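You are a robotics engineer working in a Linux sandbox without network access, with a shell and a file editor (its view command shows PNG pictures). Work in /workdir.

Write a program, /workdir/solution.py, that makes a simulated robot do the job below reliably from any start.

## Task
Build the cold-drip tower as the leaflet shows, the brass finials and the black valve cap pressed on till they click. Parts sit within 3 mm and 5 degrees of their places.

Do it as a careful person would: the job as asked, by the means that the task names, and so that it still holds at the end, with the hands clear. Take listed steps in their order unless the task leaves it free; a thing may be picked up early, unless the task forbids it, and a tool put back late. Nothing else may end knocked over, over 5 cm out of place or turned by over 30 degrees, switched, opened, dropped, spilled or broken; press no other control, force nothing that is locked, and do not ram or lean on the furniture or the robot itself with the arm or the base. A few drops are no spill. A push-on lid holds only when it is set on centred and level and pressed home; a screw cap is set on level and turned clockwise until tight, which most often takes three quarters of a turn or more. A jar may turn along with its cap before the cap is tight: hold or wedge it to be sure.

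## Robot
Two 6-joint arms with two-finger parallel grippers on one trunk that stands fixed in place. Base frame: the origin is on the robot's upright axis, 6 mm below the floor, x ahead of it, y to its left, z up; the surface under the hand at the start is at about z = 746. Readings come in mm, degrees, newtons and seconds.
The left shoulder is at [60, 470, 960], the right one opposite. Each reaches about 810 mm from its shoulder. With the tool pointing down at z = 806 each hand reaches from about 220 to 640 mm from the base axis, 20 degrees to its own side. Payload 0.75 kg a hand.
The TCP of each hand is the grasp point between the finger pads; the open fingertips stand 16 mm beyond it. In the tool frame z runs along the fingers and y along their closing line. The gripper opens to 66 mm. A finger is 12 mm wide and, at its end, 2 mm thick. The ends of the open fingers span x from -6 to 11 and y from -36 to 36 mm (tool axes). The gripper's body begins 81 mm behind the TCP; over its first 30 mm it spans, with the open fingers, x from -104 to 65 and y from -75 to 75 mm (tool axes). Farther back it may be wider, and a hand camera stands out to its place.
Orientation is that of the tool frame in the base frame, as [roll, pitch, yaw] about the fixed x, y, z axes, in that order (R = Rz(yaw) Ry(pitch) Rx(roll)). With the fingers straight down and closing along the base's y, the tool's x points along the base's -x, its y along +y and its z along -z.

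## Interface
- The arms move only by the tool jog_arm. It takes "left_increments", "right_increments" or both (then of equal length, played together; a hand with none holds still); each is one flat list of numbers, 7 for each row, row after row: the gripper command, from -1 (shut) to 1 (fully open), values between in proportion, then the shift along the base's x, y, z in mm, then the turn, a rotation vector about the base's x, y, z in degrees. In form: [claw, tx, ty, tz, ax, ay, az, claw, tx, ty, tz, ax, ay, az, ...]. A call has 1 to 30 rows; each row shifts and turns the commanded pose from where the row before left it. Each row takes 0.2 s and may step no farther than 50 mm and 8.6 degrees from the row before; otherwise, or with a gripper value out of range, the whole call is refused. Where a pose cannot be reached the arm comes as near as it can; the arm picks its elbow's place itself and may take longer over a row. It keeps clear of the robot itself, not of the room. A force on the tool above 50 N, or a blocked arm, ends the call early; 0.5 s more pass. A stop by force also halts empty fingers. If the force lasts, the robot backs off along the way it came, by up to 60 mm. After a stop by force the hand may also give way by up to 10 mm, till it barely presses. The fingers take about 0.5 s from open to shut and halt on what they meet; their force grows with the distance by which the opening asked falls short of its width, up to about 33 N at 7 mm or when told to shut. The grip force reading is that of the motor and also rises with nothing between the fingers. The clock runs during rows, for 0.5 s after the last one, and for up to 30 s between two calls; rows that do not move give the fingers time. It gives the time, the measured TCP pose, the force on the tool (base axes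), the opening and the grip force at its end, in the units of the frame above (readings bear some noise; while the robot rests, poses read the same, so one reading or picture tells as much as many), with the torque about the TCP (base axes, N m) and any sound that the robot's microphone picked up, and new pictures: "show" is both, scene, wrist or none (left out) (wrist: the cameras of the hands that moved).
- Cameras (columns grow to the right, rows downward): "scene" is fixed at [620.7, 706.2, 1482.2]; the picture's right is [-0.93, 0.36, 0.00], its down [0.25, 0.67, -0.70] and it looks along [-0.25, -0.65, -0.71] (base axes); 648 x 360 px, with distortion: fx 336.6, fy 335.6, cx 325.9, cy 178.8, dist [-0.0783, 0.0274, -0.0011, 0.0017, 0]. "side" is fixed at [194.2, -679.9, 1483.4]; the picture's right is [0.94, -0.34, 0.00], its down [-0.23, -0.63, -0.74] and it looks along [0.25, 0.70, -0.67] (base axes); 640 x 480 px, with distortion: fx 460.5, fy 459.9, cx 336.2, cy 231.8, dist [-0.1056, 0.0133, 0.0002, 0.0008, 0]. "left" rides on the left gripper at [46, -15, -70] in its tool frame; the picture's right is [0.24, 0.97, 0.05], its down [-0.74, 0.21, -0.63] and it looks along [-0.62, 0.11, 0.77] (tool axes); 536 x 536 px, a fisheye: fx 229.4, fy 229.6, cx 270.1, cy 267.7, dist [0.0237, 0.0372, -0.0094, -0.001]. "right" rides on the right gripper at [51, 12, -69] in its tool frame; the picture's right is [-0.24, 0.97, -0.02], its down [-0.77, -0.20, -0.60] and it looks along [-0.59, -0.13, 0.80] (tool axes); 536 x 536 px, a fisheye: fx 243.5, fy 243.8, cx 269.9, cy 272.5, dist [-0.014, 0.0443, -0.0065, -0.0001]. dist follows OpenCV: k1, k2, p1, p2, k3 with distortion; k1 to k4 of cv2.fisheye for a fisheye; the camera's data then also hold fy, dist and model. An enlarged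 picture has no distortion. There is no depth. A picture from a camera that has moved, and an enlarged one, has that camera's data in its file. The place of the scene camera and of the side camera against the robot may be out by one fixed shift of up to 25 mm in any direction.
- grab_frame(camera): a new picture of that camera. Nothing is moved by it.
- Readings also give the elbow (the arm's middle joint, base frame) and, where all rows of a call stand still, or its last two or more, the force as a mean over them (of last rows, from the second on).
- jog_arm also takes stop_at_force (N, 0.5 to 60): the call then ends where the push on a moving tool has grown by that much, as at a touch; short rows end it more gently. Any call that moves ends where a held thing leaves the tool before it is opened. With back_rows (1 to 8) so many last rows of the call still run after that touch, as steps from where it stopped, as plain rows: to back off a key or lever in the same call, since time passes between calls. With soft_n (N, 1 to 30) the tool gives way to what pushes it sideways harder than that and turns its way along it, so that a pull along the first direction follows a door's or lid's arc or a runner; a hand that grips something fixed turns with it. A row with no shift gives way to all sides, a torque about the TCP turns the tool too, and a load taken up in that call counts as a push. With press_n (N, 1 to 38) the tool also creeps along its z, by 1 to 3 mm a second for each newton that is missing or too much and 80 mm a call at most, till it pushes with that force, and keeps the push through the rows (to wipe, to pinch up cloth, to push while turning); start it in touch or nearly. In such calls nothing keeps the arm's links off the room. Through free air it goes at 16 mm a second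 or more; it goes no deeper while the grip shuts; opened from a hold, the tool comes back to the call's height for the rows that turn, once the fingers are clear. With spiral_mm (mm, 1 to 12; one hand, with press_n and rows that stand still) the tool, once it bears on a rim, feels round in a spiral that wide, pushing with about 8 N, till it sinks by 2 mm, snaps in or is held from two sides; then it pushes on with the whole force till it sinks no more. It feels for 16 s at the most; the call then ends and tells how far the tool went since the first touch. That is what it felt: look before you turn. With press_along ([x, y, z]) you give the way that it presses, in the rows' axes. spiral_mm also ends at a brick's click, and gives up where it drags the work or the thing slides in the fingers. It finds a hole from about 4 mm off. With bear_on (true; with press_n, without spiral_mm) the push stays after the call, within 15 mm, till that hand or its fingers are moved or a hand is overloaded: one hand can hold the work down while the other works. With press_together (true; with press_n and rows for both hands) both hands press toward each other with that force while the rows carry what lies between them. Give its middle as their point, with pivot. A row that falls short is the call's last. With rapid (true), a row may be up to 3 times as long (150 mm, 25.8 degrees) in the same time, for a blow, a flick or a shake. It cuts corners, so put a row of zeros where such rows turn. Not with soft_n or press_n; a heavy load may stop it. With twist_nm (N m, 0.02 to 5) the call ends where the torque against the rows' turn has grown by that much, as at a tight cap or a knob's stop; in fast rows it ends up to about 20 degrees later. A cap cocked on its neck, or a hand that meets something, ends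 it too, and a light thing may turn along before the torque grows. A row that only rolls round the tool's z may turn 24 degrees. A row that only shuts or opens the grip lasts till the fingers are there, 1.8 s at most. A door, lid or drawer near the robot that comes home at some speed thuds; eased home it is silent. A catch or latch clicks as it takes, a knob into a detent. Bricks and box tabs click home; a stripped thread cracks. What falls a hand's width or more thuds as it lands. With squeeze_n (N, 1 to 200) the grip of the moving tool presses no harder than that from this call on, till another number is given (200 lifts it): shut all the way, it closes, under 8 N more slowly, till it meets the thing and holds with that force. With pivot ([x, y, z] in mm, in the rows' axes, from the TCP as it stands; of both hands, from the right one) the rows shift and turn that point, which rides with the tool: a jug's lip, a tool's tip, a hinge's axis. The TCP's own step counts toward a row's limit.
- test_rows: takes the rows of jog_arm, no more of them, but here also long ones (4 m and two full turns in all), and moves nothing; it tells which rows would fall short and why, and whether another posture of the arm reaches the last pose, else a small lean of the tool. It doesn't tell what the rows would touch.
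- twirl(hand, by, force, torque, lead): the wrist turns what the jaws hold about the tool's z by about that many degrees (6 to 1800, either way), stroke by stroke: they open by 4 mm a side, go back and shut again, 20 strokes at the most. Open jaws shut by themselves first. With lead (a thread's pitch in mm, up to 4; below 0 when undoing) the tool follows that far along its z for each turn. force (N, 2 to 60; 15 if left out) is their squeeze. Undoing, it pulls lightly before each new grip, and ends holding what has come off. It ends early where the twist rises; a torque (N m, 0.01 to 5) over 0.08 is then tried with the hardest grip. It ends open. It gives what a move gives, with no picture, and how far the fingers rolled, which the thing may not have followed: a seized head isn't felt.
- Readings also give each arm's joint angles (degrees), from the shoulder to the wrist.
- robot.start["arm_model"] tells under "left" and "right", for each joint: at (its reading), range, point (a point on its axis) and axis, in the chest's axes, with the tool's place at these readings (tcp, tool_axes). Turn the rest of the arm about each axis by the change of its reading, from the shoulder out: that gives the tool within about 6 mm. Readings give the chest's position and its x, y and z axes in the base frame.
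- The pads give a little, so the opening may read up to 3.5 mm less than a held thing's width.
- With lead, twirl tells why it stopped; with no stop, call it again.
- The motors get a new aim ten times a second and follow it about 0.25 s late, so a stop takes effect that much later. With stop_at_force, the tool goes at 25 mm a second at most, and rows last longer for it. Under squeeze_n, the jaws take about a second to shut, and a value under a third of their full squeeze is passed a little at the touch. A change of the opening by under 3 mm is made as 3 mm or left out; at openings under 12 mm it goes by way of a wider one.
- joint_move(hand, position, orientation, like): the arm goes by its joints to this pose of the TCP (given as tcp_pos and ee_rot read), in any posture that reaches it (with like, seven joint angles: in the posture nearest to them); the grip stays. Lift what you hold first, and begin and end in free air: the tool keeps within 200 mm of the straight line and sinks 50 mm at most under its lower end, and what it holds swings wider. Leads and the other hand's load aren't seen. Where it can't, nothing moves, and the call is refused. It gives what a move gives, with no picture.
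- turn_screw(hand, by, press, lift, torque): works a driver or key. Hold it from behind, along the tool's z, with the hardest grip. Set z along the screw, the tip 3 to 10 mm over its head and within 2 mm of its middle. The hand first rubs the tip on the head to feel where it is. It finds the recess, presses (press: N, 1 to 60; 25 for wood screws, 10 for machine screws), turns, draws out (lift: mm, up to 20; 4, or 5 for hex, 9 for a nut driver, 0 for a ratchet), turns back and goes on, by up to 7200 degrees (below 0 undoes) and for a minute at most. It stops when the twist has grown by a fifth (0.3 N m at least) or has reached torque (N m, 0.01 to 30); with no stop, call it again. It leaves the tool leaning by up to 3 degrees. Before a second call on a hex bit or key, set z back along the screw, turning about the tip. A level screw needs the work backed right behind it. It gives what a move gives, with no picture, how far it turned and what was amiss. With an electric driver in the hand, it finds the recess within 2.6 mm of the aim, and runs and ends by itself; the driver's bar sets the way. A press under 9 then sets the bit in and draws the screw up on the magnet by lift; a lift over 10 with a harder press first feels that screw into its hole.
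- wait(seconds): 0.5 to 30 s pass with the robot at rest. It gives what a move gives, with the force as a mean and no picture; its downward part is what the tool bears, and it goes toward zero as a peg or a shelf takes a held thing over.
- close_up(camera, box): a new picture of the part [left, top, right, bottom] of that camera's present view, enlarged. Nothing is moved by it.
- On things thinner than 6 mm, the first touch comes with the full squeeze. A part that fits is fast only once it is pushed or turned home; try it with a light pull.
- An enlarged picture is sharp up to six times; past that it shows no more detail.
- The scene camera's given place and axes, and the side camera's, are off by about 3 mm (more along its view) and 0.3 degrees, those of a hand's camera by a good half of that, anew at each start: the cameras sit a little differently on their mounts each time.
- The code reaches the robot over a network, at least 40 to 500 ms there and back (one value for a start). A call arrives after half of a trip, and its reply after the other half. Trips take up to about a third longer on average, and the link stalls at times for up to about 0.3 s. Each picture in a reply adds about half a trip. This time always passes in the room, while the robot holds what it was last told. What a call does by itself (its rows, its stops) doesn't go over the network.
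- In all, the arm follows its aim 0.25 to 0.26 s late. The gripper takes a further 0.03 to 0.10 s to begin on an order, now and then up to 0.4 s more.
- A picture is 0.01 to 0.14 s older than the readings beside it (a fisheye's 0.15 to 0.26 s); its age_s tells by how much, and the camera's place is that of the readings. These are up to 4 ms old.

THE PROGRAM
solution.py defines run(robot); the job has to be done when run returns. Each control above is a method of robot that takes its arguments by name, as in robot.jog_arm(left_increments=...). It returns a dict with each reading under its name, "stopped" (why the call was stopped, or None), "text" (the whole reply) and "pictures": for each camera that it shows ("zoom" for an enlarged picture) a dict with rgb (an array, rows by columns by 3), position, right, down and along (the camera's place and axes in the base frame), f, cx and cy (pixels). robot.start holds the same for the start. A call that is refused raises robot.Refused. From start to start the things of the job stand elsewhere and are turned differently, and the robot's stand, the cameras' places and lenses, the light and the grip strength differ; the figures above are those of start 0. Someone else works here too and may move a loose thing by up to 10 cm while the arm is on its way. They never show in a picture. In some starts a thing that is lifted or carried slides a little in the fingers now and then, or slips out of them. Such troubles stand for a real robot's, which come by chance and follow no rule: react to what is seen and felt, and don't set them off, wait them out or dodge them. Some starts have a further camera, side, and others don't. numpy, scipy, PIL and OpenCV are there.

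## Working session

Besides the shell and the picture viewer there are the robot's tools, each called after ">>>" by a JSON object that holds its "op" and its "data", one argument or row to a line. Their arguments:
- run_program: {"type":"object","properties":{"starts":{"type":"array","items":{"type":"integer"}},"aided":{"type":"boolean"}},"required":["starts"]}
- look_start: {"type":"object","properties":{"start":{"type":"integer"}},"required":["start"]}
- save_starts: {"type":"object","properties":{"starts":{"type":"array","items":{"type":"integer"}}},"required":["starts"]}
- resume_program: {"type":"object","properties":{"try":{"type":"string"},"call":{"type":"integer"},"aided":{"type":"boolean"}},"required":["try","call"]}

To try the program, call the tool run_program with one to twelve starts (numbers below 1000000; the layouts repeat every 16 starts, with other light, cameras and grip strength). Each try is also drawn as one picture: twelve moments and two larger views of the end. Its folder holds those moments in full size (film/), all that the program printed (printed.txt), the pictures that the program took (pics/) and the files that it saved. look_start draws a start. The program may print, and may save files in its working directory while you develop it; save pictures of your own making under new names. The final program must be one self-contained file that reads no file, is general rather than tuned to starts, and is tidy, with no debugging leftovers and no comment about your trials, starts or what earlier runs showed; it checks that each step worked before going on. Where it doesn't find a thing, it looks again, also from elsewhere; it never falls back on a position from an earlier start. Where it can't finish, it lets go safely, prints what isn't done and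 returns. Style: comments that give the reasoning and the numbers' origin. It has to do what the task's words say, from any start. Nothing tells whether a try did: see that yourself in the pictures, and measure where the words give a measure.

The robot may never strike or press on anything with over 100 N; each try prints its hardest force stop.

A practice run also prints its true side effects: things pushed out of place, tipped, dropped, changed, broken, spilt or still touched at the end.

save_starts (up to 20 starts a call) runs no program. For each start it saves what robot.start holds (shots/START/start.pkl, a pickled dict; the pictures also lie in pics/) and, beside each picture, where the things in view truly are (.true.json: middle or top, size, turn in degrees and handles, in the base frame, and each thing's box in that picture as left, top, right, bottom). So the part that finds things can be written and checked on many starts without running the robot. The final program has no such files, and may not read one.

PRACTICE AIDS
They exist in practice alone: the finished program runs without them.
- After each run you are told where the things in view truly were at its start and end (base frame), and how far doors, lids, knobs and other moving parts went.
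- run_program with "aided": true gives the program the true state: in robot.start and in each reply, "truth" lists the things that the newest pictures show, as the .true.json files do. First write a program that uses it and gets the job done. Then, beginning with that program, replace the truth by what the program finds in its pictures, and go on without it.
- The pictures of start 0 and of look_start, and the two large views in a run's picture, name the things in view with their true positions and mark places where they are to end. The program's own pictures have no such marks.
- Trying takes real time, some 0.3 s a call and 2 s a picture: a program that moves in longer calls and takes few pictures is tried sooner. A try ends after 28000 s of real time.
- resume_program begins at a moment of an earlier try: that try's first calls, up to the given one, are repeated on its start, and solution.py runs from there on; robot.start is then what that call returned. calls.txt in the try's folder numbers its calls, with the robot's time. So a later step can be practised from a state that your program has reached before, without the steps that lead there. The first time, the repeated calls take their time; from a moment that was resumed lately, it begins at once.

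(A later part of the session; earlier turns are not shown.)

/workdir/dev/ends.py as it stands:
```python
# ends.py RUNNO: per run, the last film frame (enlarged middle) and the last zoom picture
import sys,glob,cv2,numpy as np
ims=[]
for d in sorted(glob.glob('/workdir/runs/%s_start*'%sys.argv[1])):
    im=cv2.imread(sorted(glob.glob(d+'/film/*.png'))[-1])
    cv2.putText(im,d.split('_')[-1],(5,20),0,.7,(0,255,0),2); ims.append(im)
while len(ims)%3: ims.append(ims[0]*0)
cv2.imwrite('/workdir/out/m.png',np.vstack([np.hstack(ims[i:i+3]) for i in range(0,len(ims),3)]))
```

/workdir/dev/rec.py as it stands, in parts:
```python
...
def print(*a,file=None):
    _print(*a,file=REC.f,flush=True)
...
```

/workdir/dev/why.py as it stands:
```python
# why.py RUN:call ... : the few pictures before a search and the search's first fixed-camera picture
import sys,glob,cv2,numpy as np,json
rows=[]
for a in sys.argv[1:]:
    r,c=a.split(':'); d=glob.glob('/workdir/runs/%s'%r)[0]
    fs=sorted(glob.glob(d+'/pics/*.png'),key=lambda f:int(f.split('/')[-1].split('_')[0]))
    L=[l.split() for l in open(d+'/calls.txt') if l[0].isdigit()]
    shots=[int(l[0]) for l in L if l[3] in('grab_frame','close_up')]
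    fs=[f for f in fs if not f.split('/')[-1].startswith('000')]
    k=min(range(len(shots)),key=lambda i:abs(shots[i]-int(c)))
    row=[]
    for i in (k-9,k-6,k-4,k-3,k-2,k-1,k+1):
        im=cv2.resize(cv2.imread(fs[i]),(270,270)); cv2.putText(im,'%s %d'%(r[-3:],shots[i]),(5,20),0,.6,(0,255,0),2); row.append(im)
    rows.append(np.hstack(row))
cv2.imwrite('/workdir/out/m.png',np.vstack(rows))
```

View /workdir/out/m.png

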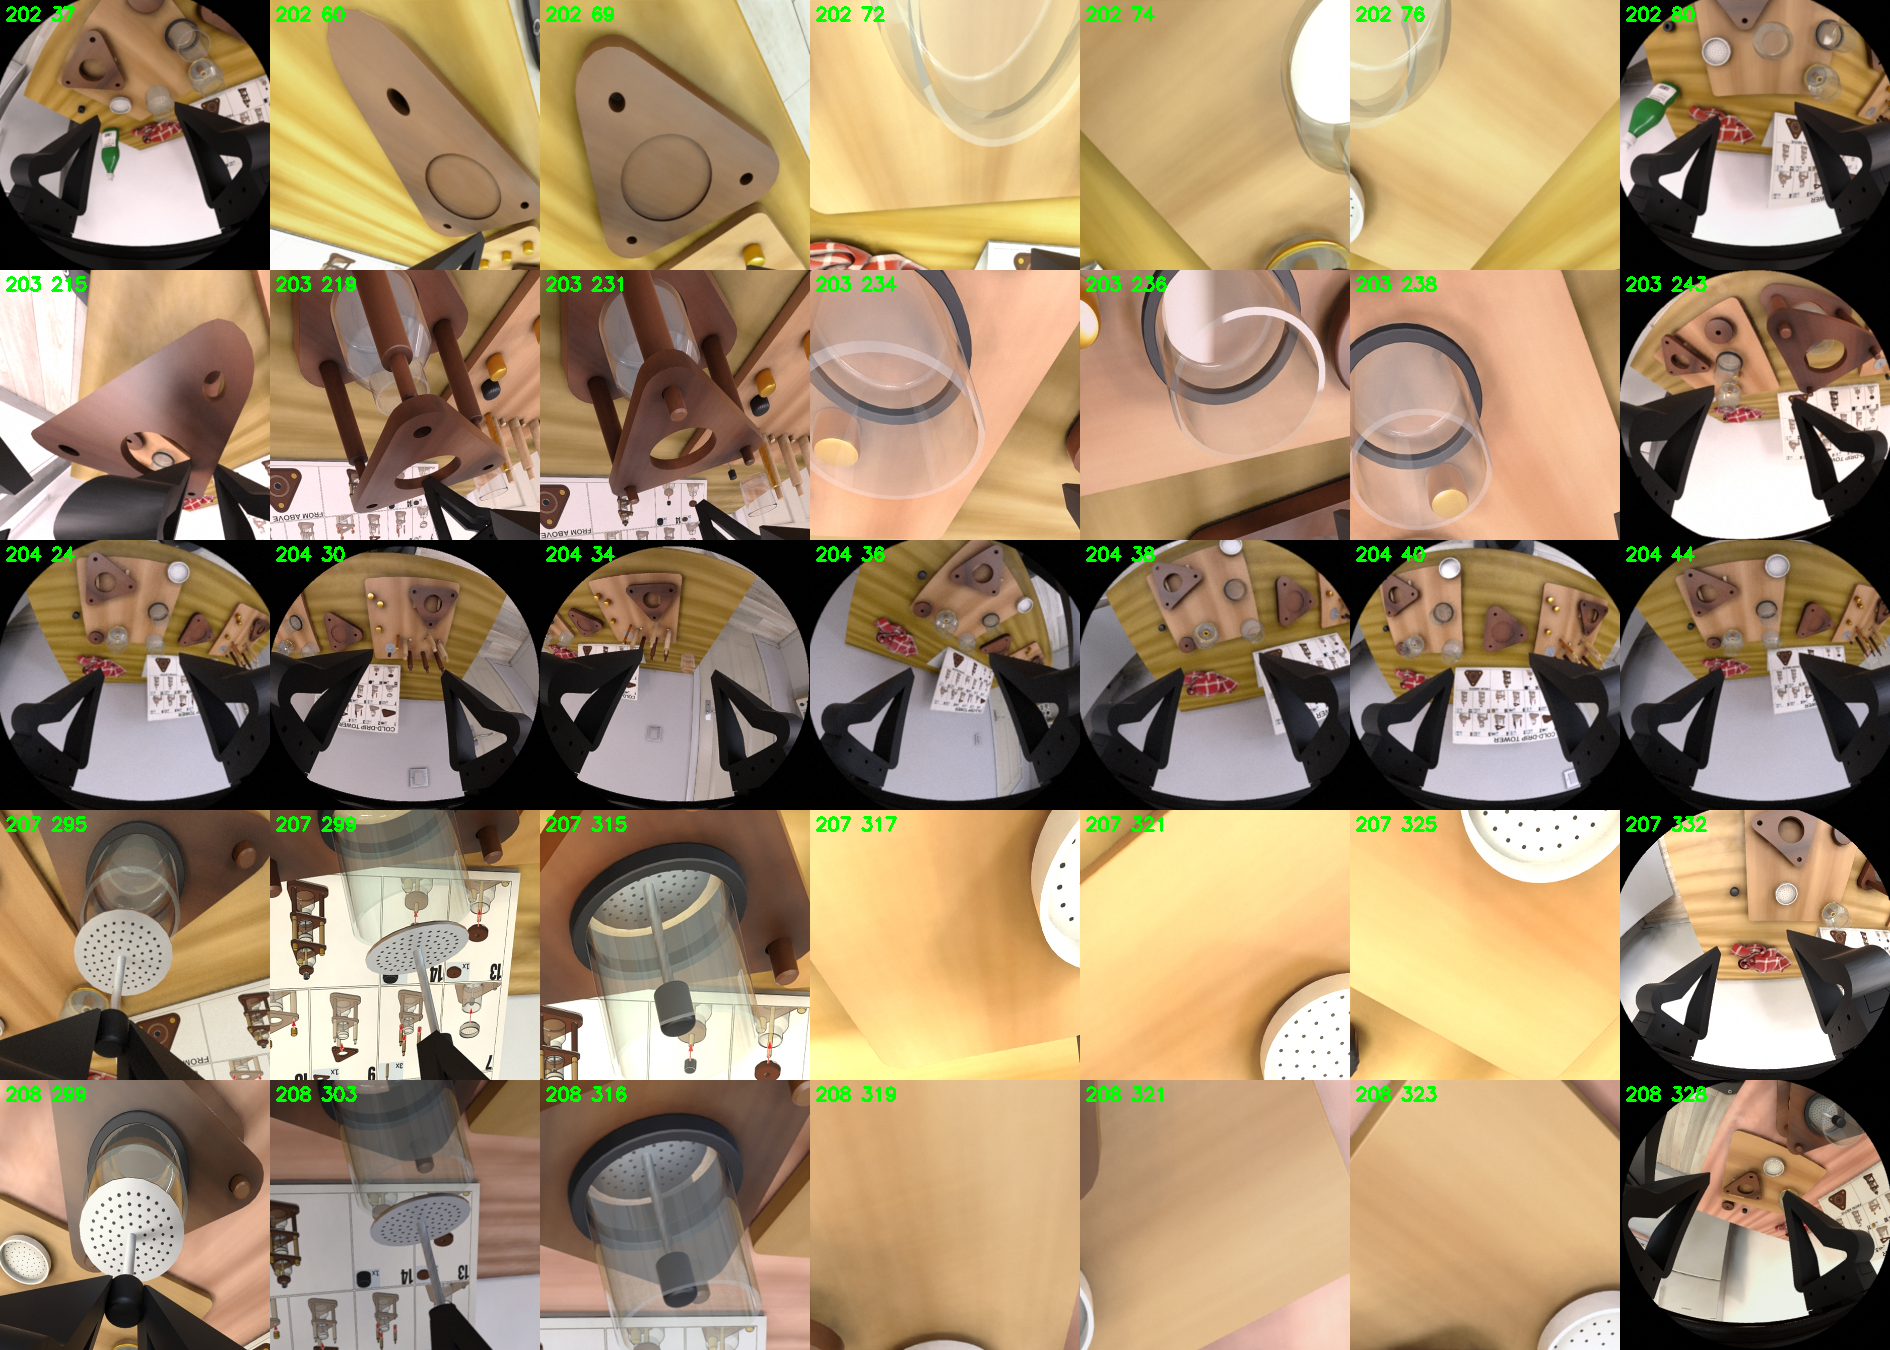

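>>> {"op": "run_program", "data": {
  "starts": [210,211,212,213,214,215,30018,41219,523412,811127],
  "aided": false
}}

```text
start 210: the program ran to its end; ended at 1476 s after 731 calls; force stops 0; side effects: none; picture: runs/035_start210/film.png
truly, at the start (base frame, mm): drip tower base middle [520.0, 74.0, 748.0], turned -85.0 degrees; dark post middle [597.0, 464.0, 812.0], turned 163.0 degrees; pale post middle [545.0, 451.0, 815.0], turned 127.0 degrees; dark post middle [599.0, 406.0, 812.0], turned -108.0 degrees; pale post middle [535.0, 403.0, 815.0], turned -109.0 degrees; dark post middle [601.0, 347.0, 812.0], turned -23.0 degrees; pale post middle [533.0, 366.0, 815.0], turned -100.0 degrees; tower shelf middle [400.0, 387.0, 770.0], turned -88.0 degrees; tower shelf middle [402.0, -259.0, 770.0], turned -95.0 degrees; drip carafe middle [571.0, -214.0, 794.0], turned 136.0 degrees; grounds cylinder middle [456.0, -82.0, 790.0], turned 98.0 degrees; drip sieve middle [588.0, 260.0, 783.0], turned 18.0 degrees; shower dish middle [610.0, -317.0, 762.0], turned -27.0 degrees; water tank middle [574.0, -104.0, 798.0], turned -66.0 degrees; valve stem middle [528.0, 296.0, 800.0], turned 76.0 degrees; tank lid middle [336.0, -128.0, 761.0], turned -130.0 degrees
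truly, at the end (base frame, mm): drip tower base middle [411.0, 73.0, 748.0], turned -82.0 degrees; dark post middle [350.0, 126.0, 817.0], turned 115.0 degrees; pale post middle [464.0, 80.0, 936.0], turned 94.0 degrees; dark post middle [367.0, 5.0, 817.0], turned -159.0 degrees; pale post middle [367.0, 5.0, 936.0], turned -157.0 degrees; dark post middle [463.0, 80.0, 817.0], turned -55.0 degrees; pale post middle [351.0, 126.0, 936.0], turned -177.0 degrees; tower shelf middle [411.0, 73.0, 868.0], turned -82.0 degrees; tower shelf middle [411.0, 73.0, 980.0], turned -82.0 degrees; drip carafe middle [393.0, 70.0, 798.0], turned 168.0 degrees; grounds cylinder middle [394.0, 71.0, 893.0], turned 112.0 degrees; drip sieve middle [394.0, 71.0, 891.0], turned -15.0 degrees; shower dish middle [394.0, 71.0, 934.0], turned 26.0 degrees; water tank middle [393.0, 71.0, 1018.0], turned -44.0 degrees; valve stem middle [393.0, 71.0, 1037.0], turned 25.0 degrees; tank lid middle [393.0, 70.0, 1066.0], turned -118.0 degrees
The tower is built.

start 211: the program ran to its end; ended at 1518 s after 818 calls; force stops 0; side effects: none; picture: runs/035_start211/film.png
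truly, at the start (base frame, mm): drip tower base middle [365.0, -56.0, 752.0], turned -100.0 degrees; dark post middle [621.0, 298.0, 813.0], turned 172.0 degrees; pale post middle [562.0, 332.0, 816.0], turned -86.0 degrees; dark post middle [608.0, 244.0, 813.0], turned -153.0 degrees; pale post middle [537.0, 279.0, 816.0], turned 42.0 degrees; dark post middle [595.0, 190.0, 813.0], turned 137.0 degrees; pale post middle [526.0, 224.0, 816.0], turned 73.0 degrees; tower shelf middle [439.0, 265.0, 774.0], turned -152.0 degrees; tower shelf middle [253.0, -342.0, 774.0], turned -99.0 degrees; drip carafe middle [423.0, -349.0, 796.0], turned 52.0 degrees; grounds cylinder middle [328.0, -205.0, 792.0], turned 45.0 degrees; drip sieve middle [531.0, 101.0, 785.0], turned 128.0 degrees; shower dish middle [255.0, -203.0, 766.0], turned 176.0 degrees; water tank middle [462.0, -239.0, 799.0], turned 80.0 degrees; valve stem middle [515.0, 163.0, 802.0], turned -41.0 degrees; tank lid middle [437.0, -443.0, 765.0], turned 85.0 degrees
truly, at the end (base frame, mm): drip tower base middle [349.0, -23.0, 752.0], turned -98.0 degrees; dark post middle [399.0, -31.0, 818.0], turned 132.0 degrees; pale post middle [400.0, -31.0, 930.0], turned -121.0 degrees; dark post middle [309.0, 41.0, 818.0], turned 168.0 degrees; pale post middle [309.0, 40.0, 930.0], turned 4.0 degrees; dark post middle [292.0, -74.0, 818.0], turned 98.0 degrees; pale post middle [292.0, -74.0, 930.0], turned 35.0 degrees; tower shelf middle [323.0, -34.0, 866.0], turned 142.0 degrees; tower shelf middle [350.0, -23.0, 972.0], turned -98.0 degrees; drip carafe middle [332.0, -20.0, 800.0], turned 92.0 degrees; grounds cylinder middle [333.0, -20.0, 890.0], turned 58.0 degrees; drip sieve middle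 [334.0, -19.0, 887.0], turned 87.0 degrees; shower dish middle [333.0, -20.0, 928.0], turned -177.0 degrees; water tank middle [334.0, -22.0, 1008.0], turned 109.0 degrees; valve stem middle [334.0, -22.0, 1025.0], turned -88.0 degrees; tank lid middle [334.0, -23.0, 1053.0], turned 167.0 degrees
The tower is built.

start 212: the program ran to its end; ended at 1589 s after 814 calls; force stops 0; side effects: none; picture: runs/035_start212/film.png
truly, at the start (base frame, mm): drip tower base middle [591.0, -47.0, 755.0], turned -106.0 degrees; dark post middle [681.0, 353.0, 817.0], turned 53.0 degrees; pale post middle [600.0, 359.0, 819.0], turned -22.0 degrees; dark post middle [678.0, 296.0, 817.0], turned -66.0 degrees; pale post middle [592.0, 310.0, 819.0], turned -46.0 degrees; dark post middle [675.0, 239.0, 817.0], turned 58.0 degrees; pale post middle [606.0, 255.0, 819.0], turned 66.0 degrees; tower shelf middle [457.0, 292.0, 776.0], turned -154.0 degrees; tower shelf middle [399.0, -352.0, 776.0], turned 22.0 degrees; drip carafe middle [589.0, -205.0, 799.0], turned 143.0 degrees; grounds cylinder middle [469.0, -210.0, 795.0], turned 94.0 degrees; drip sieve middle [671.0, 132.0, 788.0], turned -81.0 degrees; shower dish middle [373.0, -173.0, 768.0], turned -165.0 degrees; water tank middle [591.0, -313.0, 803.0], turned 45.0 degrees; valve stem middle [600.0, 197.0, 805.0], turned -133.0 degrees; tank lid middle [598.0, -413.0, 767.0], turned 115.0 degrees
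truly, at the end (base frame, mm): drip tower base middle [451.0, -7.0, 755.0], turned -112.0 degrees; dark post middle [426.0, 68.0, 821.0], turned 34.0 degrees; pale post middle [426.0, 68.0, 936.0], turned -38.0 degrees; dark post middle [499.0, -25.0, 821.0], turned -130.0 degrees; pale post middle [383.0, -42.0, 936.0], turned -87.0 degrees; dark post middle [382.0, -43.0, 821.0], turned 30.0 degrees; pale post middle [499.0, -26.0, 936.0], turned 20.0 degrees; tower shelf middle [423.0, -11.0, 870.0], turned 128.0 degrees; tower shelf middle [423.0, -10.0, 979.0], turned 128.0 degrees; drip carafe middle [437.0, 0.0, 803.0], turned 167.0 degrees; grounds cylinder middle [437.0, 0.0, 895.0], turned 113.0 degrees; drip sieve middle [437.0, -2.0, 893.0], turned -123.0 degrees; shower dish middle [437.0, 0.0, 934.0], turned -158.0 degrees; water tank middle [437.0, 0.0, 1016.0], turned 80.0 degrees; valve stem middle [437.0, 0.0, 1034.0], turned -128.0 degrees; tank lid middle [438.0, 0.0, 1062.0], turned 130.0 degrees
The tower is built.

start 213: the program ran to its end; ended at 1631 s after 814 calls; force stops 0; side effects: none; picture: runs/035_start213/film.png
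truly, at the start (base frame, mm): drip tower base middle [467.0, -9.0, 762.0], turned -71.0 degrees; dark post middle [533.0, 367.0, 823.0], turned -117.0 degrees; pale post middle [467.0, 338.0, 825.0], turned -44.0 degrees; dark post middle [544.0, 313.0, 823.0], turned 16.0 degrees; pale post middle [477.0, 286.0, 825.0], turned -99.0 degrees; dark post middle [556.0, 258.0, 823.0], turned 9.0 degrees; pale post middle [479.0, 250.0, 825.0], turned 142.0 degrees; tower shelf middle [378.0, 278.0, 781.0], turned -166.0 degrees; tower shelf middle [383.0, -340.0, 783.0], turned -90.0 degrees; drip carafe middle [564.0, -179.0, 805.0], turned -131.0 degrees; grounds cylinder middle [469.0, -183.0, 801.0], turned -97.0 degrees; drip sieve middle [566.0, 167.0, 795.0], turned 16.0 degrees; shower dish middle [358.0, -165.0, 775.0], turned 127.0 degrees; water tank middle [535.0, -293.0, 809.0], turned -7.0 degrees; valve stem middle [496.0, 199.0, 812.0], turned -156.0 degrees; tank lid middle [553.0, -499.0, 758.0], turned -51.0 degrees
truly, at the end (base frame, mm): drip tower base middle [417.0, -8.0, 762.0], turned -71.0 degrees; dark post middle [389.0, -79.0, 827.0], turned -161.0 degrees; pale post middle [465.0, 9.0, 940.0], turned -85.0 degrees; dark post middle [351.0, 31.0, 827.0], turned -32.0 degrees; pale post middle [352.0, 31.0, 940.0], turned -122.0 degrees; dark post middle [465.0, 9.0, 827.0], turned -24.0 degrees; pale post middle [390.0, -79.0, 940.0], turned 111.0 degrees; tower shelf middle [399.0, -30.0, 875.0], turned 169.0 degrees; tower shelf middle [418.0, -7.0, 982.0], turned -71.0 degrees; drip carafe middle [401.0, -14.0, 809.0], turned -108.0 degrees; grounds cylinder middle [401.0, -13.0, 900.0], turned -80.0 degrees; drip sieve middle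 [402.0, -13.0, 897.0], turned 21.0 degrees; shower dish middle [401.0, -13.0, 938.0], turned 135.0 degrees; water tank middle [402.0, -14.0, 1018.0], turned 25.0 degrees; valve stem middle [402.0, -14.0, 1036.0], turned 175.0 degrees; tank lid middle [403.0, -13.0, 1064.0], turned 36.0 degrees
The tower is built.

start 214: the program ran to its end; ended at 1837 s after 834 calls; force stops 0; side effects: none; picture: runs/035_start214/film.png
truly, at the start (base frame, mm): drip tower base middle [494.0, -70.0, 751.0], turned -116.0 degrees; dark post middle [701.0, 340.0, 814.0], turned 19.0 degrees; pale post middle [618.0, 354.0, 816.0], turned -115.0 degrees; dark post middle [687.0, 284.0, 814.0], turned -89.0 degrees; pale post middle [616.0, 286.0, 816.0], turned -175.0 degrees; dark post middle [674.0, 228.0, 814.0], turned -118.0 degrees; pale post middle [597.0, 258.0, 816.0], turned 36.0 degrees; tower shelf middle [486.0, 312.0, 773.0], turned -98.0 degrees; tower shelf middle [326.0, -379.0, 773.0], turned 138.0 degrees; drip carafe middle [522.0, -272.0, 796.0], turned 46.0 degrees; grounds cylinder middle [432.0, -246.0, 792.0], turned -170.0 degrees; drip sieve middle [619.0, 134.0, 785.0], turned -116.0 degrees; shower dish middle [356.0, -162.0, 764.0], turned 118.0 degrees; water tank middle [517.0, -376.0, 799.0], turned -6.0 degrees; valve stem middle [591.0, 199.0, 802.0], turned 160.0 degrees; tank lid middle [432.0, -489.0, 764.0], turned 14.0 degrees
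truly, at the end (base frame, mm): drip tower base middle [440.0, 9.0, 751.0], turned -106.0 degrees; dark post middle [491.0, -5.0, 818.0], turned 12.0 degrees; pale post middle [406.0, 80.0, 935.0], turned -151.0 degrees; dark post middle [406.0, 81.0, 818.0], turned -122.0 degrees; pale post middle [491.0, -5.0, 935.0], turned 95.0 degrees; dark post middle [374.0, -35.0, 818.0], turned 175.0 degrees; pale post middle [374.0, -35.0, 935.0], turned 0.0 degrees; tower shelf middle [440.0, 9.0, 868.0], turned -105.0 degrees; tower shelf middle [440.0, 9.0, 978.0], turned -105.0 degrees; drip carafe middle [423.0, 12.0, 800.0], turned 76.0 degrees; grounds cylinder middle [423.0, 15.0, 893.0], turned -158.0 degrees; drip sieve middle [423.0, 14.0, 891.0], turned -154.0 degrees; shower dish middle [424.0, 14.0, 933.0], turned 105.0 degrees; water tank middle [423.0, 13.0, 1016.0], turned 15.0 degrees; valve stem middle [423.0, 13.0, 1034.0], turned 113.0 degrees; tank lid middle [424.0, 12.0, 1063.0], turned -120.0 degrees
The tower is built.

start 215: the program ran to its end; ended at 1673 s after 880 calls; force stops 0; side effects: none; picture: runs/035_start215/film.png
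truly, at the start (base frame, mm): drip tower base middle [436.0, -61.0, 742.0], turned -86.0 degrees; dark post middle [510.0, 386.0, 800.0], turned 5.0 degrees; pale post middle [435.0, 355.0, 802.0], turned -116.0 degrees; dark post middle [518.0, 333.0, 800.0], turned -70.0 degrees; pale post middle [480.0, 323.0, 802.0], turned -37.0 degrees; dark post middle [525.0, 281.0, 800.0], turned 69.0 degrees; pale post middle [469.0, 287.0, 802.0], turned 21.0 degrees; tower shelf middle [340.0, 275.0, 762.0], turned -158.0 degrees; tower shelf middle [448.0, -372.0, 761.0], turned -172.0 degrees; drip carafe middle [562.0, -202.0, 783.0], turned 150.0 degrees; grounds cylinder middle [479.0, -257.0, 779.0], turned 94.0 degrees; drip sieve middle [507.0, 179.0, 773.0], turned 107.0 degrees; shower dish middle [376.0, -233.0, 754.0], turned -15.0 degrees; water tank middle [607.0, -306.0, 787.0], turned -175.0 degrees; valve stem middle [465.0, 228.0, 789.0], turned 165.0 degrees; tank lid middle [559.0, -499.0, 738.0], turned 73.0 degrees
truly, at the end (base frame, mm): drip tower base middle [400.0, 11.0, 742.0], turned -87.0 degrees; dark post middle [350.0, 64.0, 804.0], turned -28.0 degrees; pale post middle [449.0, 13.0, 911.0], turned -139.0 degrees; dark post middle [448.0, 13.0, 804.0], turned -114.0 degrees; pale post middle [355.0, -46.0, 911.0], turned -78.0 degrees; dark post middle [355.0, -46.0, 804.0], turned 31.0 degrees; pale post middle [351.0, 64.0, 911.0], turned -50.0 degrees; tower shelf middle [378.0, -4.0, 850.0], turned 152.0 degrees; tower shelf middle [401.0, 11.0, 951.0], turned -88.0 degrees; drip carafe middle [383.0, 11.0, 787.0], turned 178.0 degrees; grounds cylinder middle [385.0, 11.0, 873.0], turned 122.0 degrees; drip sieve middle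 [386.0, 11.0, 870.0], turned 83.0 degrees; shower dish middle [385.0, 11.0, 909.0], turned 4.0 degrees; water tank middle [385.0, 10.0, 985.0], turned -136.0 degrees; valve stem middle [385.0, 10.0, 1002.0], turned 123.0 degrees; tank lid middle [386.0, 10.0, 1028.0], turned 162.0 degrees
The tower is built.

start 30018: the program ran to its end; ended at 1881 s after 852 calls; force stops 0; side effects: none; picture: runs/035_start30018/film.png
truly, at the start (base frame, mm): drip tower base middle [520.0, 74.0, 748.0], turned -85.0 degrees; dark post middle [597.0, 465.0, 812.0], turned 163.0 degrees; pale post middle [545.0, 451.0, 815.0], turned 127.0 degrees; dark post middle [599.0, 406.0, 812.0], turned -108.0 degrees; pale post middle [535.0, 403.0, 815.0], turned -109.0 degrees; dark post middle [601.0, 347.0, 812.0], turned -23.0 degrees; pale post middle [533.0, 366.0, 815.0], turned -100.0 degrees; tower shelf middle [400.0, 387.0, 770.0], turned -88.0 degrees; tower shelf middle [402.0, -259.0, 770.0], turned -95.0 degrees; drip carafe middle [571.0, -214.0, 794.0], turned 136.0 degrees; grounds cylinder middle [456.0, -82.0, 790.0], turned 98.0 degrees; drip sieve middle [588.0, 260.0, 783.0], turned 18.0 degrees; shower dish middle [610.0, -317.0, 762.0], turned -27.0 degrees; water tank middle [574.0, -104.0, 798.0], turned -66.0 degrees; valve stem middle [528.0, 296.0, 800.0], turned 76.0 degrees; tank lid middle [336.0, -128.0, 761.0], turned -130.0 degrees
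truly, at the end (base frame, mm): drip tower base middle [410.0, 71.0, 748.0], turned -83.0 degrees; dark post middle [463.0, 78.0, 817.0], turned 118.0 degrees; pale post middle [351.0, 125.0, 936.0], turned 85.0 degrees; dark post middle [365.0, 4.0, 817.0], turned -159.0 degrees; pale post middle [365.0, 4.0, 936.0], turned -156.0 degrees; dark post middle [351.0, 125.0, 817.0], turned -60.0 degrees; pale post middle [463.0, 77.0, 936.0], turned -179.0 degrees; tower shelf middle [410.0, 71.0, 868.0], turned -83.0 degrees; tower shelf middle [410.0, 71.0, 980.0], turned -83.0 degrees; drip carafe middle [392.0, 69.0, 798.0], turned 168.0 degrees; grounds cylinder middle [392.0, 69.0, 893.0], turned 110.0 degrees; drip sieve middle [393.0, 70.0, 891.0], turned -14.0 degrees; shower dish middle [393.0, 69.0, 934.0], turned 25.0 degrees; water tank middle [393.0, 68.0, 1018.0], turned -45.0 degrees; valve stem middle [393.0, 68.0, 1037.0], turned -137.0 degrees; tank lid middle [393.0, 68.0, 1066.0], turned -78.0 degrees
The tower is built.

start 41219: the program ran to its end; ended at 1669 s after 796 calls; force stops 0; side effects: none; picture: runs/035_start41219/film.png
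truly, at the start (base frame, mm): drip tower base middle [365.0, -56.0, 752.0], turned -100.0 degrees; dark post middle [621.0, 298.0, 813.0], turned 172.0 degrees; pale post middle [562.0, 332.0, 816.0], turned -86.0 degrees; dark post middle [608.0, 244.0, 813.0], turned -153.0 degrees; pale post middle [537.0, 279.0, 816.0], turned 42.0 degrees; dark post middle [595.0, 190.0, 813.0], turned 137.0 degrees; pale post middle [526.0, 224.0, 816.0], turned 73.0 degrees; tower shelf middle [439.0, 265.0, 774.0], turned -152.0 degrees; tower shelf middle [253.0, -342.0, 774.0], turned -99.0 degrees; drip carafe middle [423.0, -349.0, 796.0], turned 52.0 degrees; grounds cylinder middle [328.0, -205.0, 792.0], turned 45.0 degrees; drip sieve middle [531.0, 101.0, 785.0], turned 128.0 degrees; shower dish middle [255.0, -203.0, 766.0], turned 176.0 degrees; water tank middle [462.0, -239.0, 799.0], turned 80.0 degrees; valve stem middle [515.0, 163.0, 802.0], turned -41.0 degrees; tank lid middle [437.0, -443.0, 765.0], turned 85.0 degrees
truly, at the end (base frame, mm): drip tower base middle [349.0, -21.0, 752.0], turned -97.0 degrees; dark post middle [306.0, 43.0, 818.0], turned 127.0 degrees; pale post middle [292.0, -73.0, 930.0], turned -137.0 degrees; dark post middle [399.0, -27.0, 818.0], turned 174.0 degrees; pale post middle [399.0, -27.0, 930.0], turned 8.0 degrees; dark post middle [292.0, -72.0, 818.0], turned 103.0 degrees; pale post middle [306.0, 42.0, 930.0], turned 40.0 degrees; tower shelf middle [322.0, -32.0, 866.0], turned 143.0 degrees; tower shelf middle [349.0, -22.0, 972.0], turned -97.0 degrees; drip carafe middle [333.0, -19.0, 800.0], turned 93.0 degrees; grounds cylinder middle [333.0, -18.0, 890.0], turned 60.0 degrees; drip sieve middle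 [333.0, -19.0, 887.0], turned 85.0 degrees; shower dish middle [333.0, -17.0, 928.0], turned -177.0 degrees; water tank middle [334.0, -19.0, 1008.0], turned 109.0 degrees; valve stem middle [333.0, -19.0, 1025.0], turned -89.0 degrees; tank lid middle [333.0, -19.0, 1053.0], turned 165.0 degrees
The tower is built.

start 523412: the program ran to its end; ended at 1502 s after 817 calls; force stops 0; side effects: none; picture: runs/035_start523412/film.png
truly, at the start (base frame, mm): drip tower base middle [591.0, -47.0, 755.0], turned -106.0 degrees; dark post middle [681.0, 353.0, 817.0], turned 53.0 degrees; pale post middle [600.0, 359.0, 819.0], turned -22.0 degrees; dark post middle [678.0, 296.0, 817.0], turned -66.0 degrees; pale post middle [592.0, 310.0, 819.0], turned -46.0 degrees; dark post middle [675.0, 239.0, 817.0], turned 58.0 degrees; pale post middle [606.0, 255.0, 819.0], turned 66.0 degrees; tower shelf middle [457.0, 292.0, 776.0], turned -154.0 degrees; tower shelf middle [399.0, -352.0, 776.0], turned 22.0 degrees; drip carafe middle [589.0, -205.0, 799.0], turned 143.0 degrees; grounds cylinder middle [469.0, -210.0, 795.0], turned 94.0 degrees; drip sieve middle [671.0, 132.0, 788.0], turned -81.0 degrees; shower dish middle [373.0, -173.0, 768.0], turned -165.0 degrees; water tank middle [591.0, -313.0, 803.0], turned 45.0 degrees; valve stem middle [600.0, 197.0, 805.0], turned -133.0 degrees; tank lid middle [598.0, -413.0, 767.0], turned 115.0 degrees
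truly, at the end (base frame, mm): drip tower base middle [440.0, -28.0, 755.0], turned -110.0 degrees; dark post middle [488.0, -45.0, 821.0], turned 32.0 degrees; pale post middle [489.0, -45.0, 936.0], turned -29.0 degrees; dark post middle [372.0, -67.0, 821.0], turned -108.0 degrees; pale post middle [372.0, -67.0, 936.0], turned -89.0 degrees; dark post middle [411.0, 45.0, 821.0], turned 16.0 degrees; pale post middle [412.0, 45.0, 936.0], turned 17.0 degrees; tower shelf middle [410.0, -34.0, 870.0], turned 130.0 degrees; tower shelf middle [411.0, -33.0, 979.0], turned 131.0 degrees; drip carafe middle [424.0, -22.0, 803.0], turned 167.0 degrees; grounds cylinder middle [424.0, -23.0, 895.0], turned 112.0 degrees; drip sieve middle [423.0, -23.0, 893.0], turned -126.0 degrees; shower dish middle [423.0, -24.0, 934.0], turned -167.0 degrees; water tank middle [424.0, -23.0, 1016.0], turned 79.0 degrees; valve stem middle [425.0, -22.0, 1034.0], turned -130.0 degrees; tank lid middle [424.0, -22.0, 1062.0], turned 139.0 degrees
The tower is built.

start 811127: the program ran to its end; ended at 1416 s after 783 calls; force stops 0; side effects: none; picture: runs/035_start811127/film.png
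truly, at the start (base frame, mm): drip tower base middle [436.0, -61.0, 742.0], turned -86.0 degrees; dark post middle [510.0, 386.0, 800.0], turned 5.0 degrees; pale post middle [435.0, 355.0, 802.0], turned -116.0 degrees; dark post middle [517.0, 334.0, 800.0], turned -70.0 degrees; pale post middle [480.0, 323.0, 802.0], turned -37.0 degrees; dark post middle [525.0, 281.0, 800.0], turned 69.0 degrees; pale post middle [469.0, 287.0, 802.0], turned 21.0 degrees; tower shelf middle [340.0, 276.0, 762.0], turned -158.0 degrees; tower shelf middle [448.0, -372.0, 761.0], turned -172.0 degrees; drip carafe middle [562.0, -202.0, 783.0], turned 150.0 degrees; grounds cylinder middle [479.0, -257.0, 779.0], turned 94.0 degrees; drip sieve middle [507.0, 179.0, 773.0], turned 107.0 degrees; shower dish middle [376.0, -233.0, 754.0], turned -15.0 degrees; water tank middle [607.0, -306.0, 787.0], turned -175.0 degrees; valve stem middle [465.0, 228.0, 789.0], turned 165.0 degrees; tank lid middle [559.0, -498.0, 738.0], turned 73.0 degrees
truly, at the end (base frame, mm): drip tower base middle [391.0, 9.0, 742.0], turned -87.0 degrees; dark post middle [340.0, 62.0, 804.0], turned -28.0 degrees; pale post middle [438.0, 12.0, 910.0], turned -129.0 degrees; dark post middle [346.0, -48.0, 804.0], turned -123.0 degrees; pale post middle [346.0, -48.0, 910.0], turned -78.0 degrees; dark post middle [438.0, 12.0, 804.0], turned 31.0 degrees; pale post middle [340.0, 62.0, 910.0], turned -50.0 degrees; tower shelf middle [368.0, -5.0, 849.0], turned 153.0 degrees; tower shelf middle [390.0, 9.0, 950.0], turned -87.0 degrees; drip carafe middle [375.0, 10.0, 787.0], turned 179.0 degrees; grounds cylinder middle [375.0, 9.0, 872.0], turned 123.0 degrees; drip sieve middle [374.0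, 10.0, 870.0], turned 85.0 degrees; shower dish middle [376.0, 9.0, 909.0], turned 4.0 degrees; water tank middle [374.0, 9.0, 984.0], turned -135.0 degrees; valve stem middle [373.0, 9.0, 1001.0], turned 161.0 degrees; tank lid middle [374.0, 10.0, 1028.0], turned 161.0 degrees
The tower is built.
```

```bash
cd /workdir && cmp solution.py dev/final_033.py && cmp solution.py runs/035_start210/solution.py && echo same; python3 - <<'E'
import glob,numpy as np
for d in sorted(glob.glob('runs/035_start*')):
    L=[l.split() for l in open(d+'/calls.txt') if l[0].isdigit()]
    print(d.split('start')[1], 'searches',[int(l[0]) for l in L if l[3]=='grab_frame' and int(l[0])>40][:30])
E
python3 dev/ends.py 035
```

```text
same
210 searches []
211 searches []
212 searches [328, 330, 332, 335, 337, 339]
213 searches []
214 searches [717, 720, 724]
215 searches [609, 613, 615, 619, 621, 623]
30018 searches [699, 701, 703]
41219 searches []
523412 searches []
811127 searches []
```

View /workdir/out/m.png

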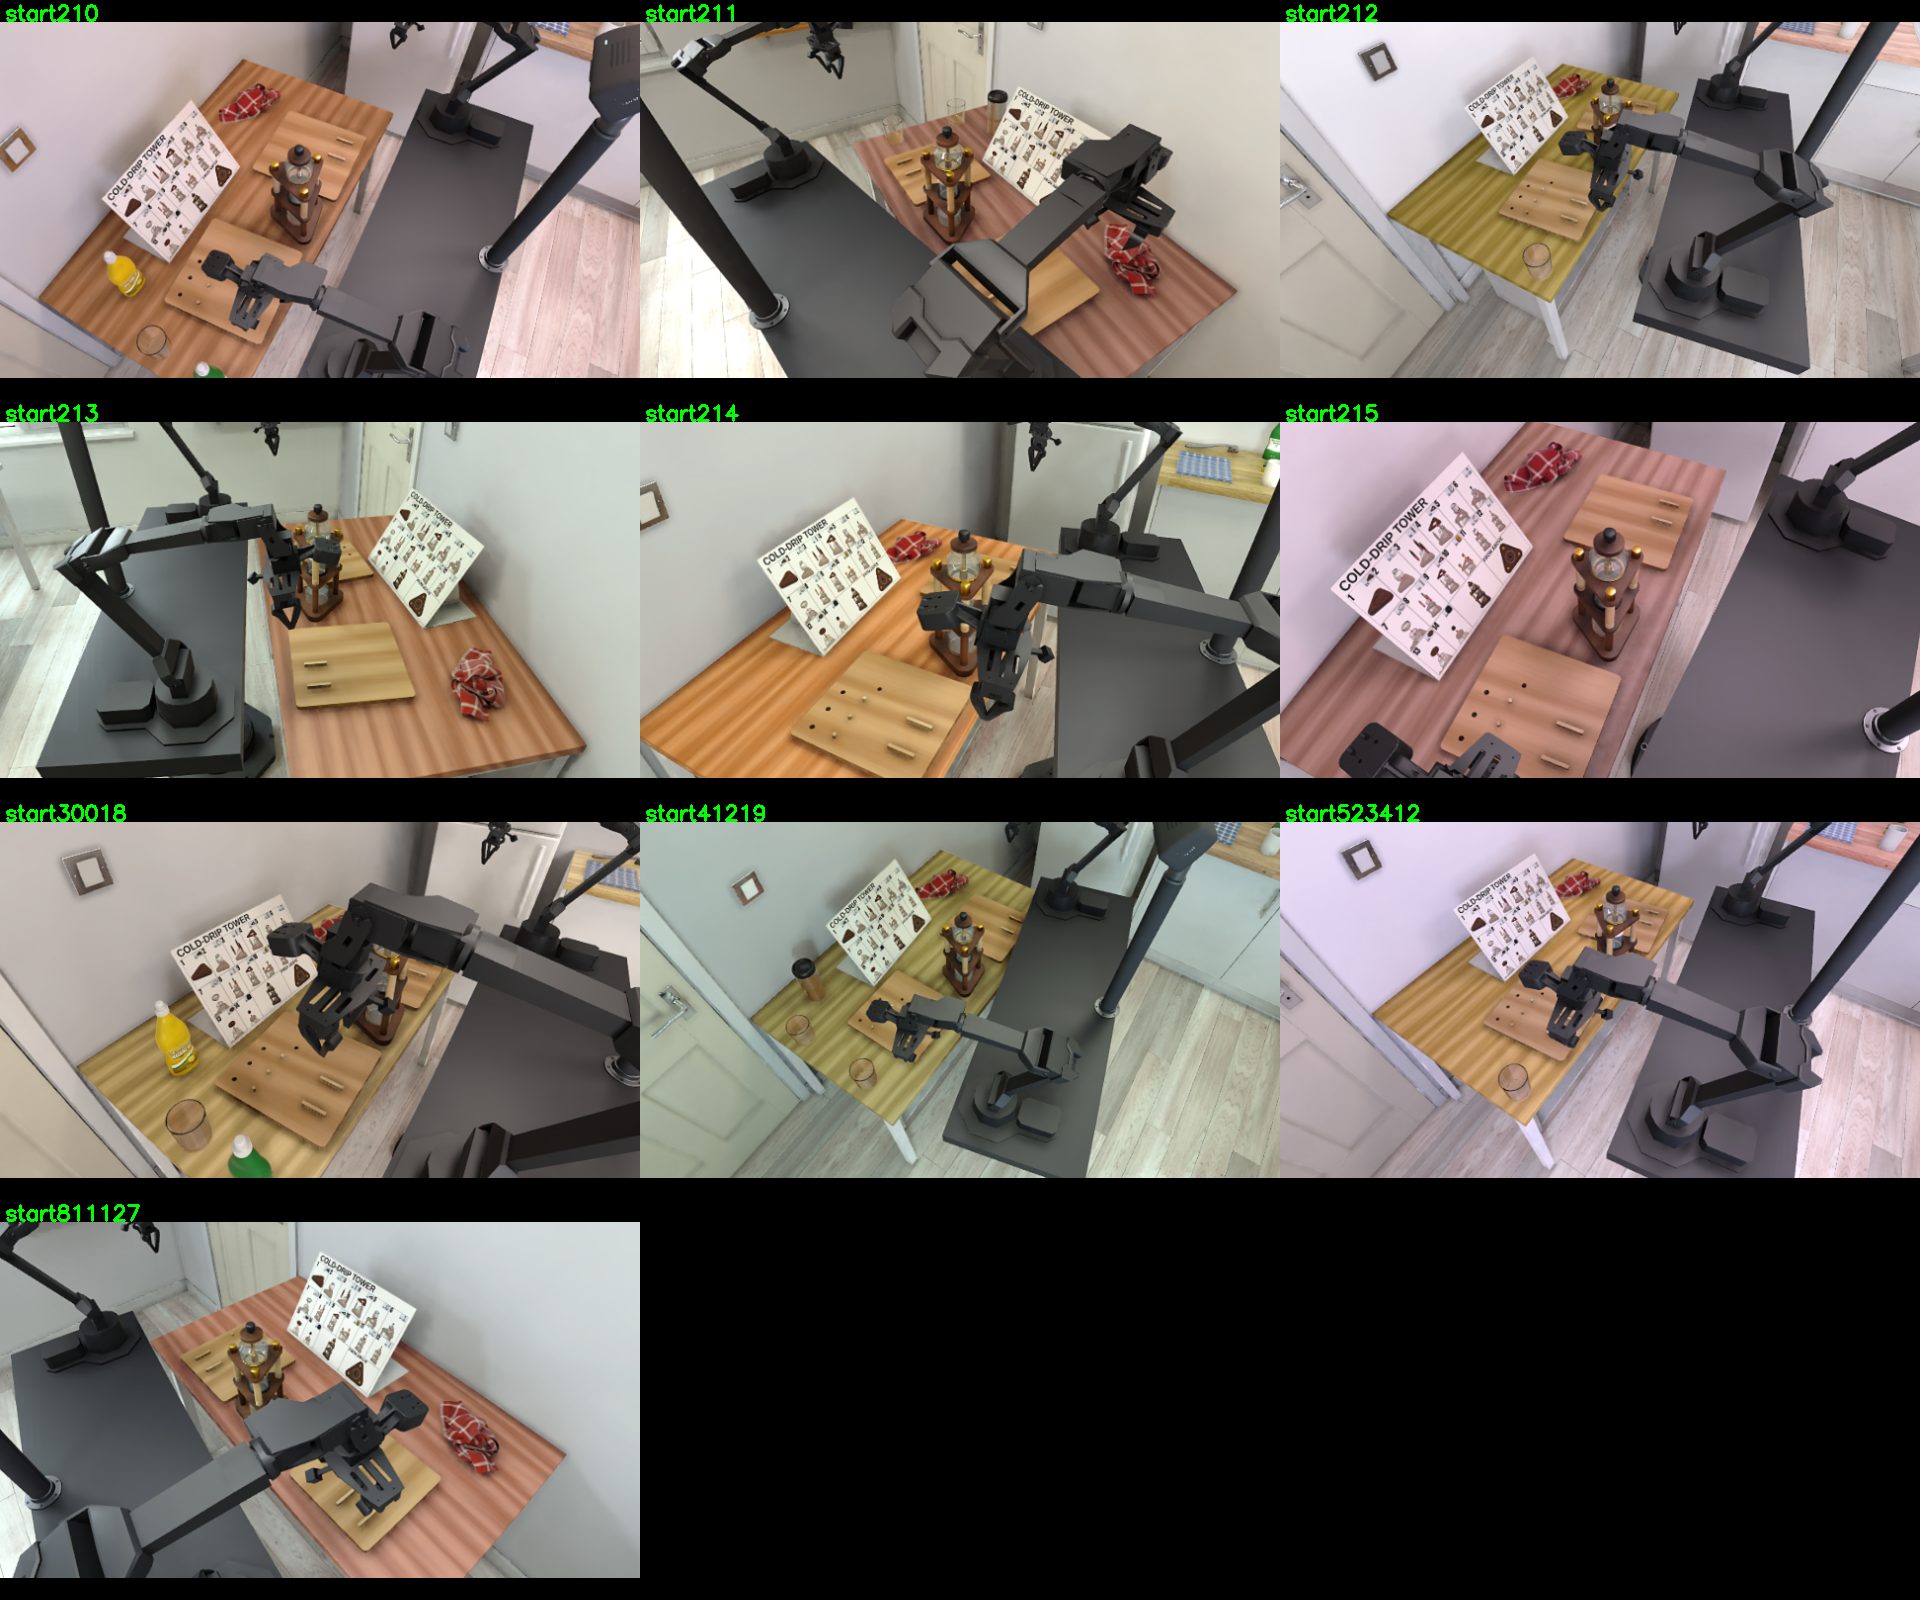

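```bash
cd /workdir && sed -i 's/for i in (k-9,k-6,k-4,k-3,k-2,k-1,k+1):/for i in (k-9,k-6,k-4,k-3,k-2,k-1,min(k+1,len(shots)-1)):/' dev/why.py && python3 dev/why.py 035_start212:328 035_start214:717 035_start215:609 035_start30018:699 035_start30018:852
```

```text
(no output)
```

View /workdir/out/m.png

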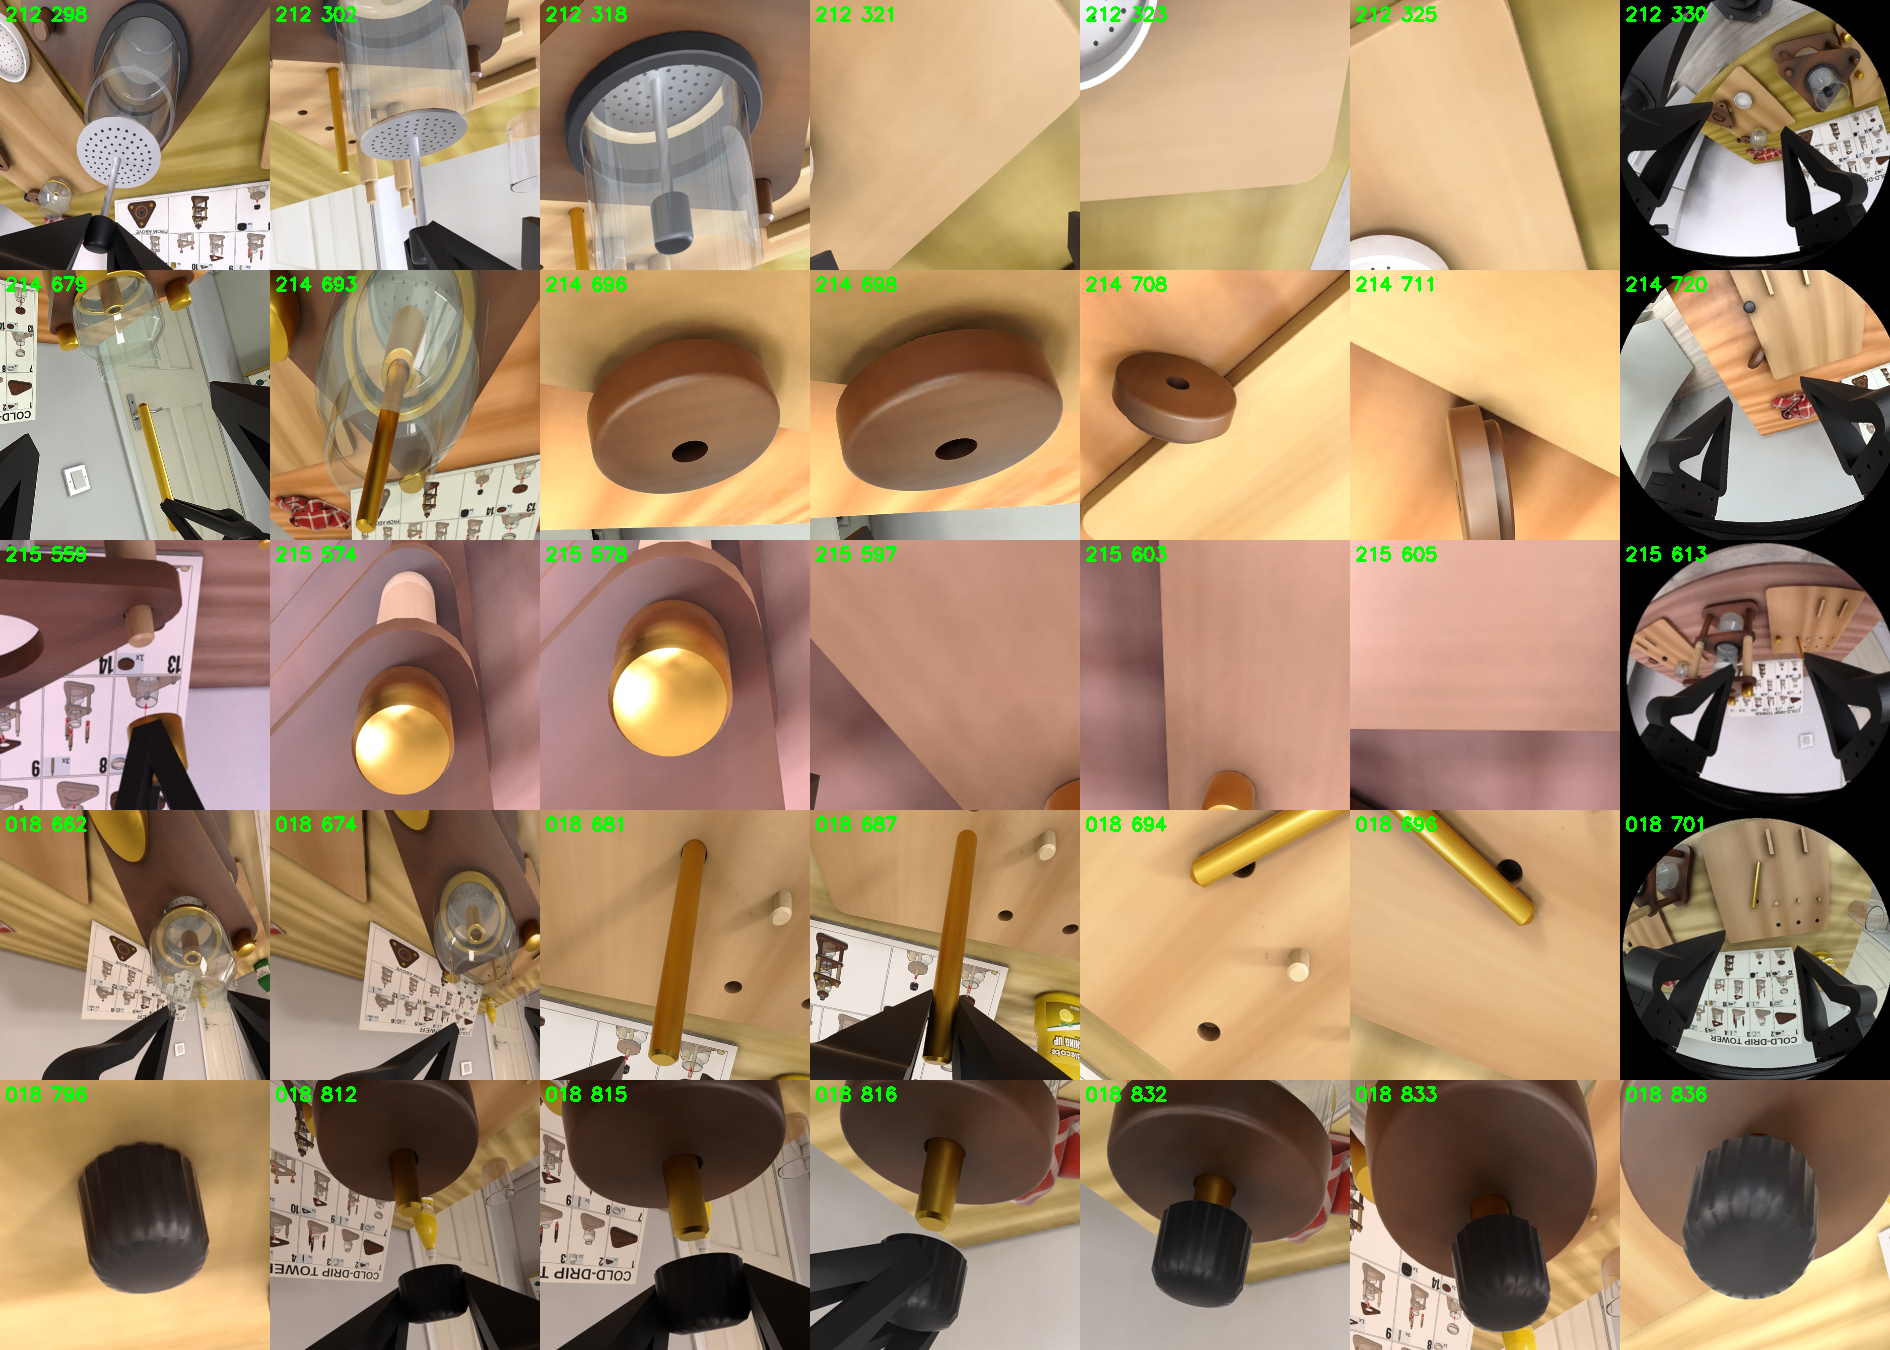

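```bash
cd /workdir && cmp solution.py runs/035_start811127/solution.py && echo unchanged; grep -n -i "open(\|pickle\|truth\|start [0-9]\|trial\|earlier run\|debug\|TODO" solution.py; grep -n "^import\|^from" solution.py; python3 -m pyflakes solution.py 2>&1 | head -5
```

```text
unchanged
12:import time
13:from contextlib import suppress
14:from itertools import combinations, product
15:from operator import itemgetter
17:import cv2
18:import numpy as np
19:from scipy.optimize import linear_sum_assignment
20:from scipy.spatial import cKDTree
21:from scipy.spatial.transform import Rotation
python3.13: No module named pyflakes
```

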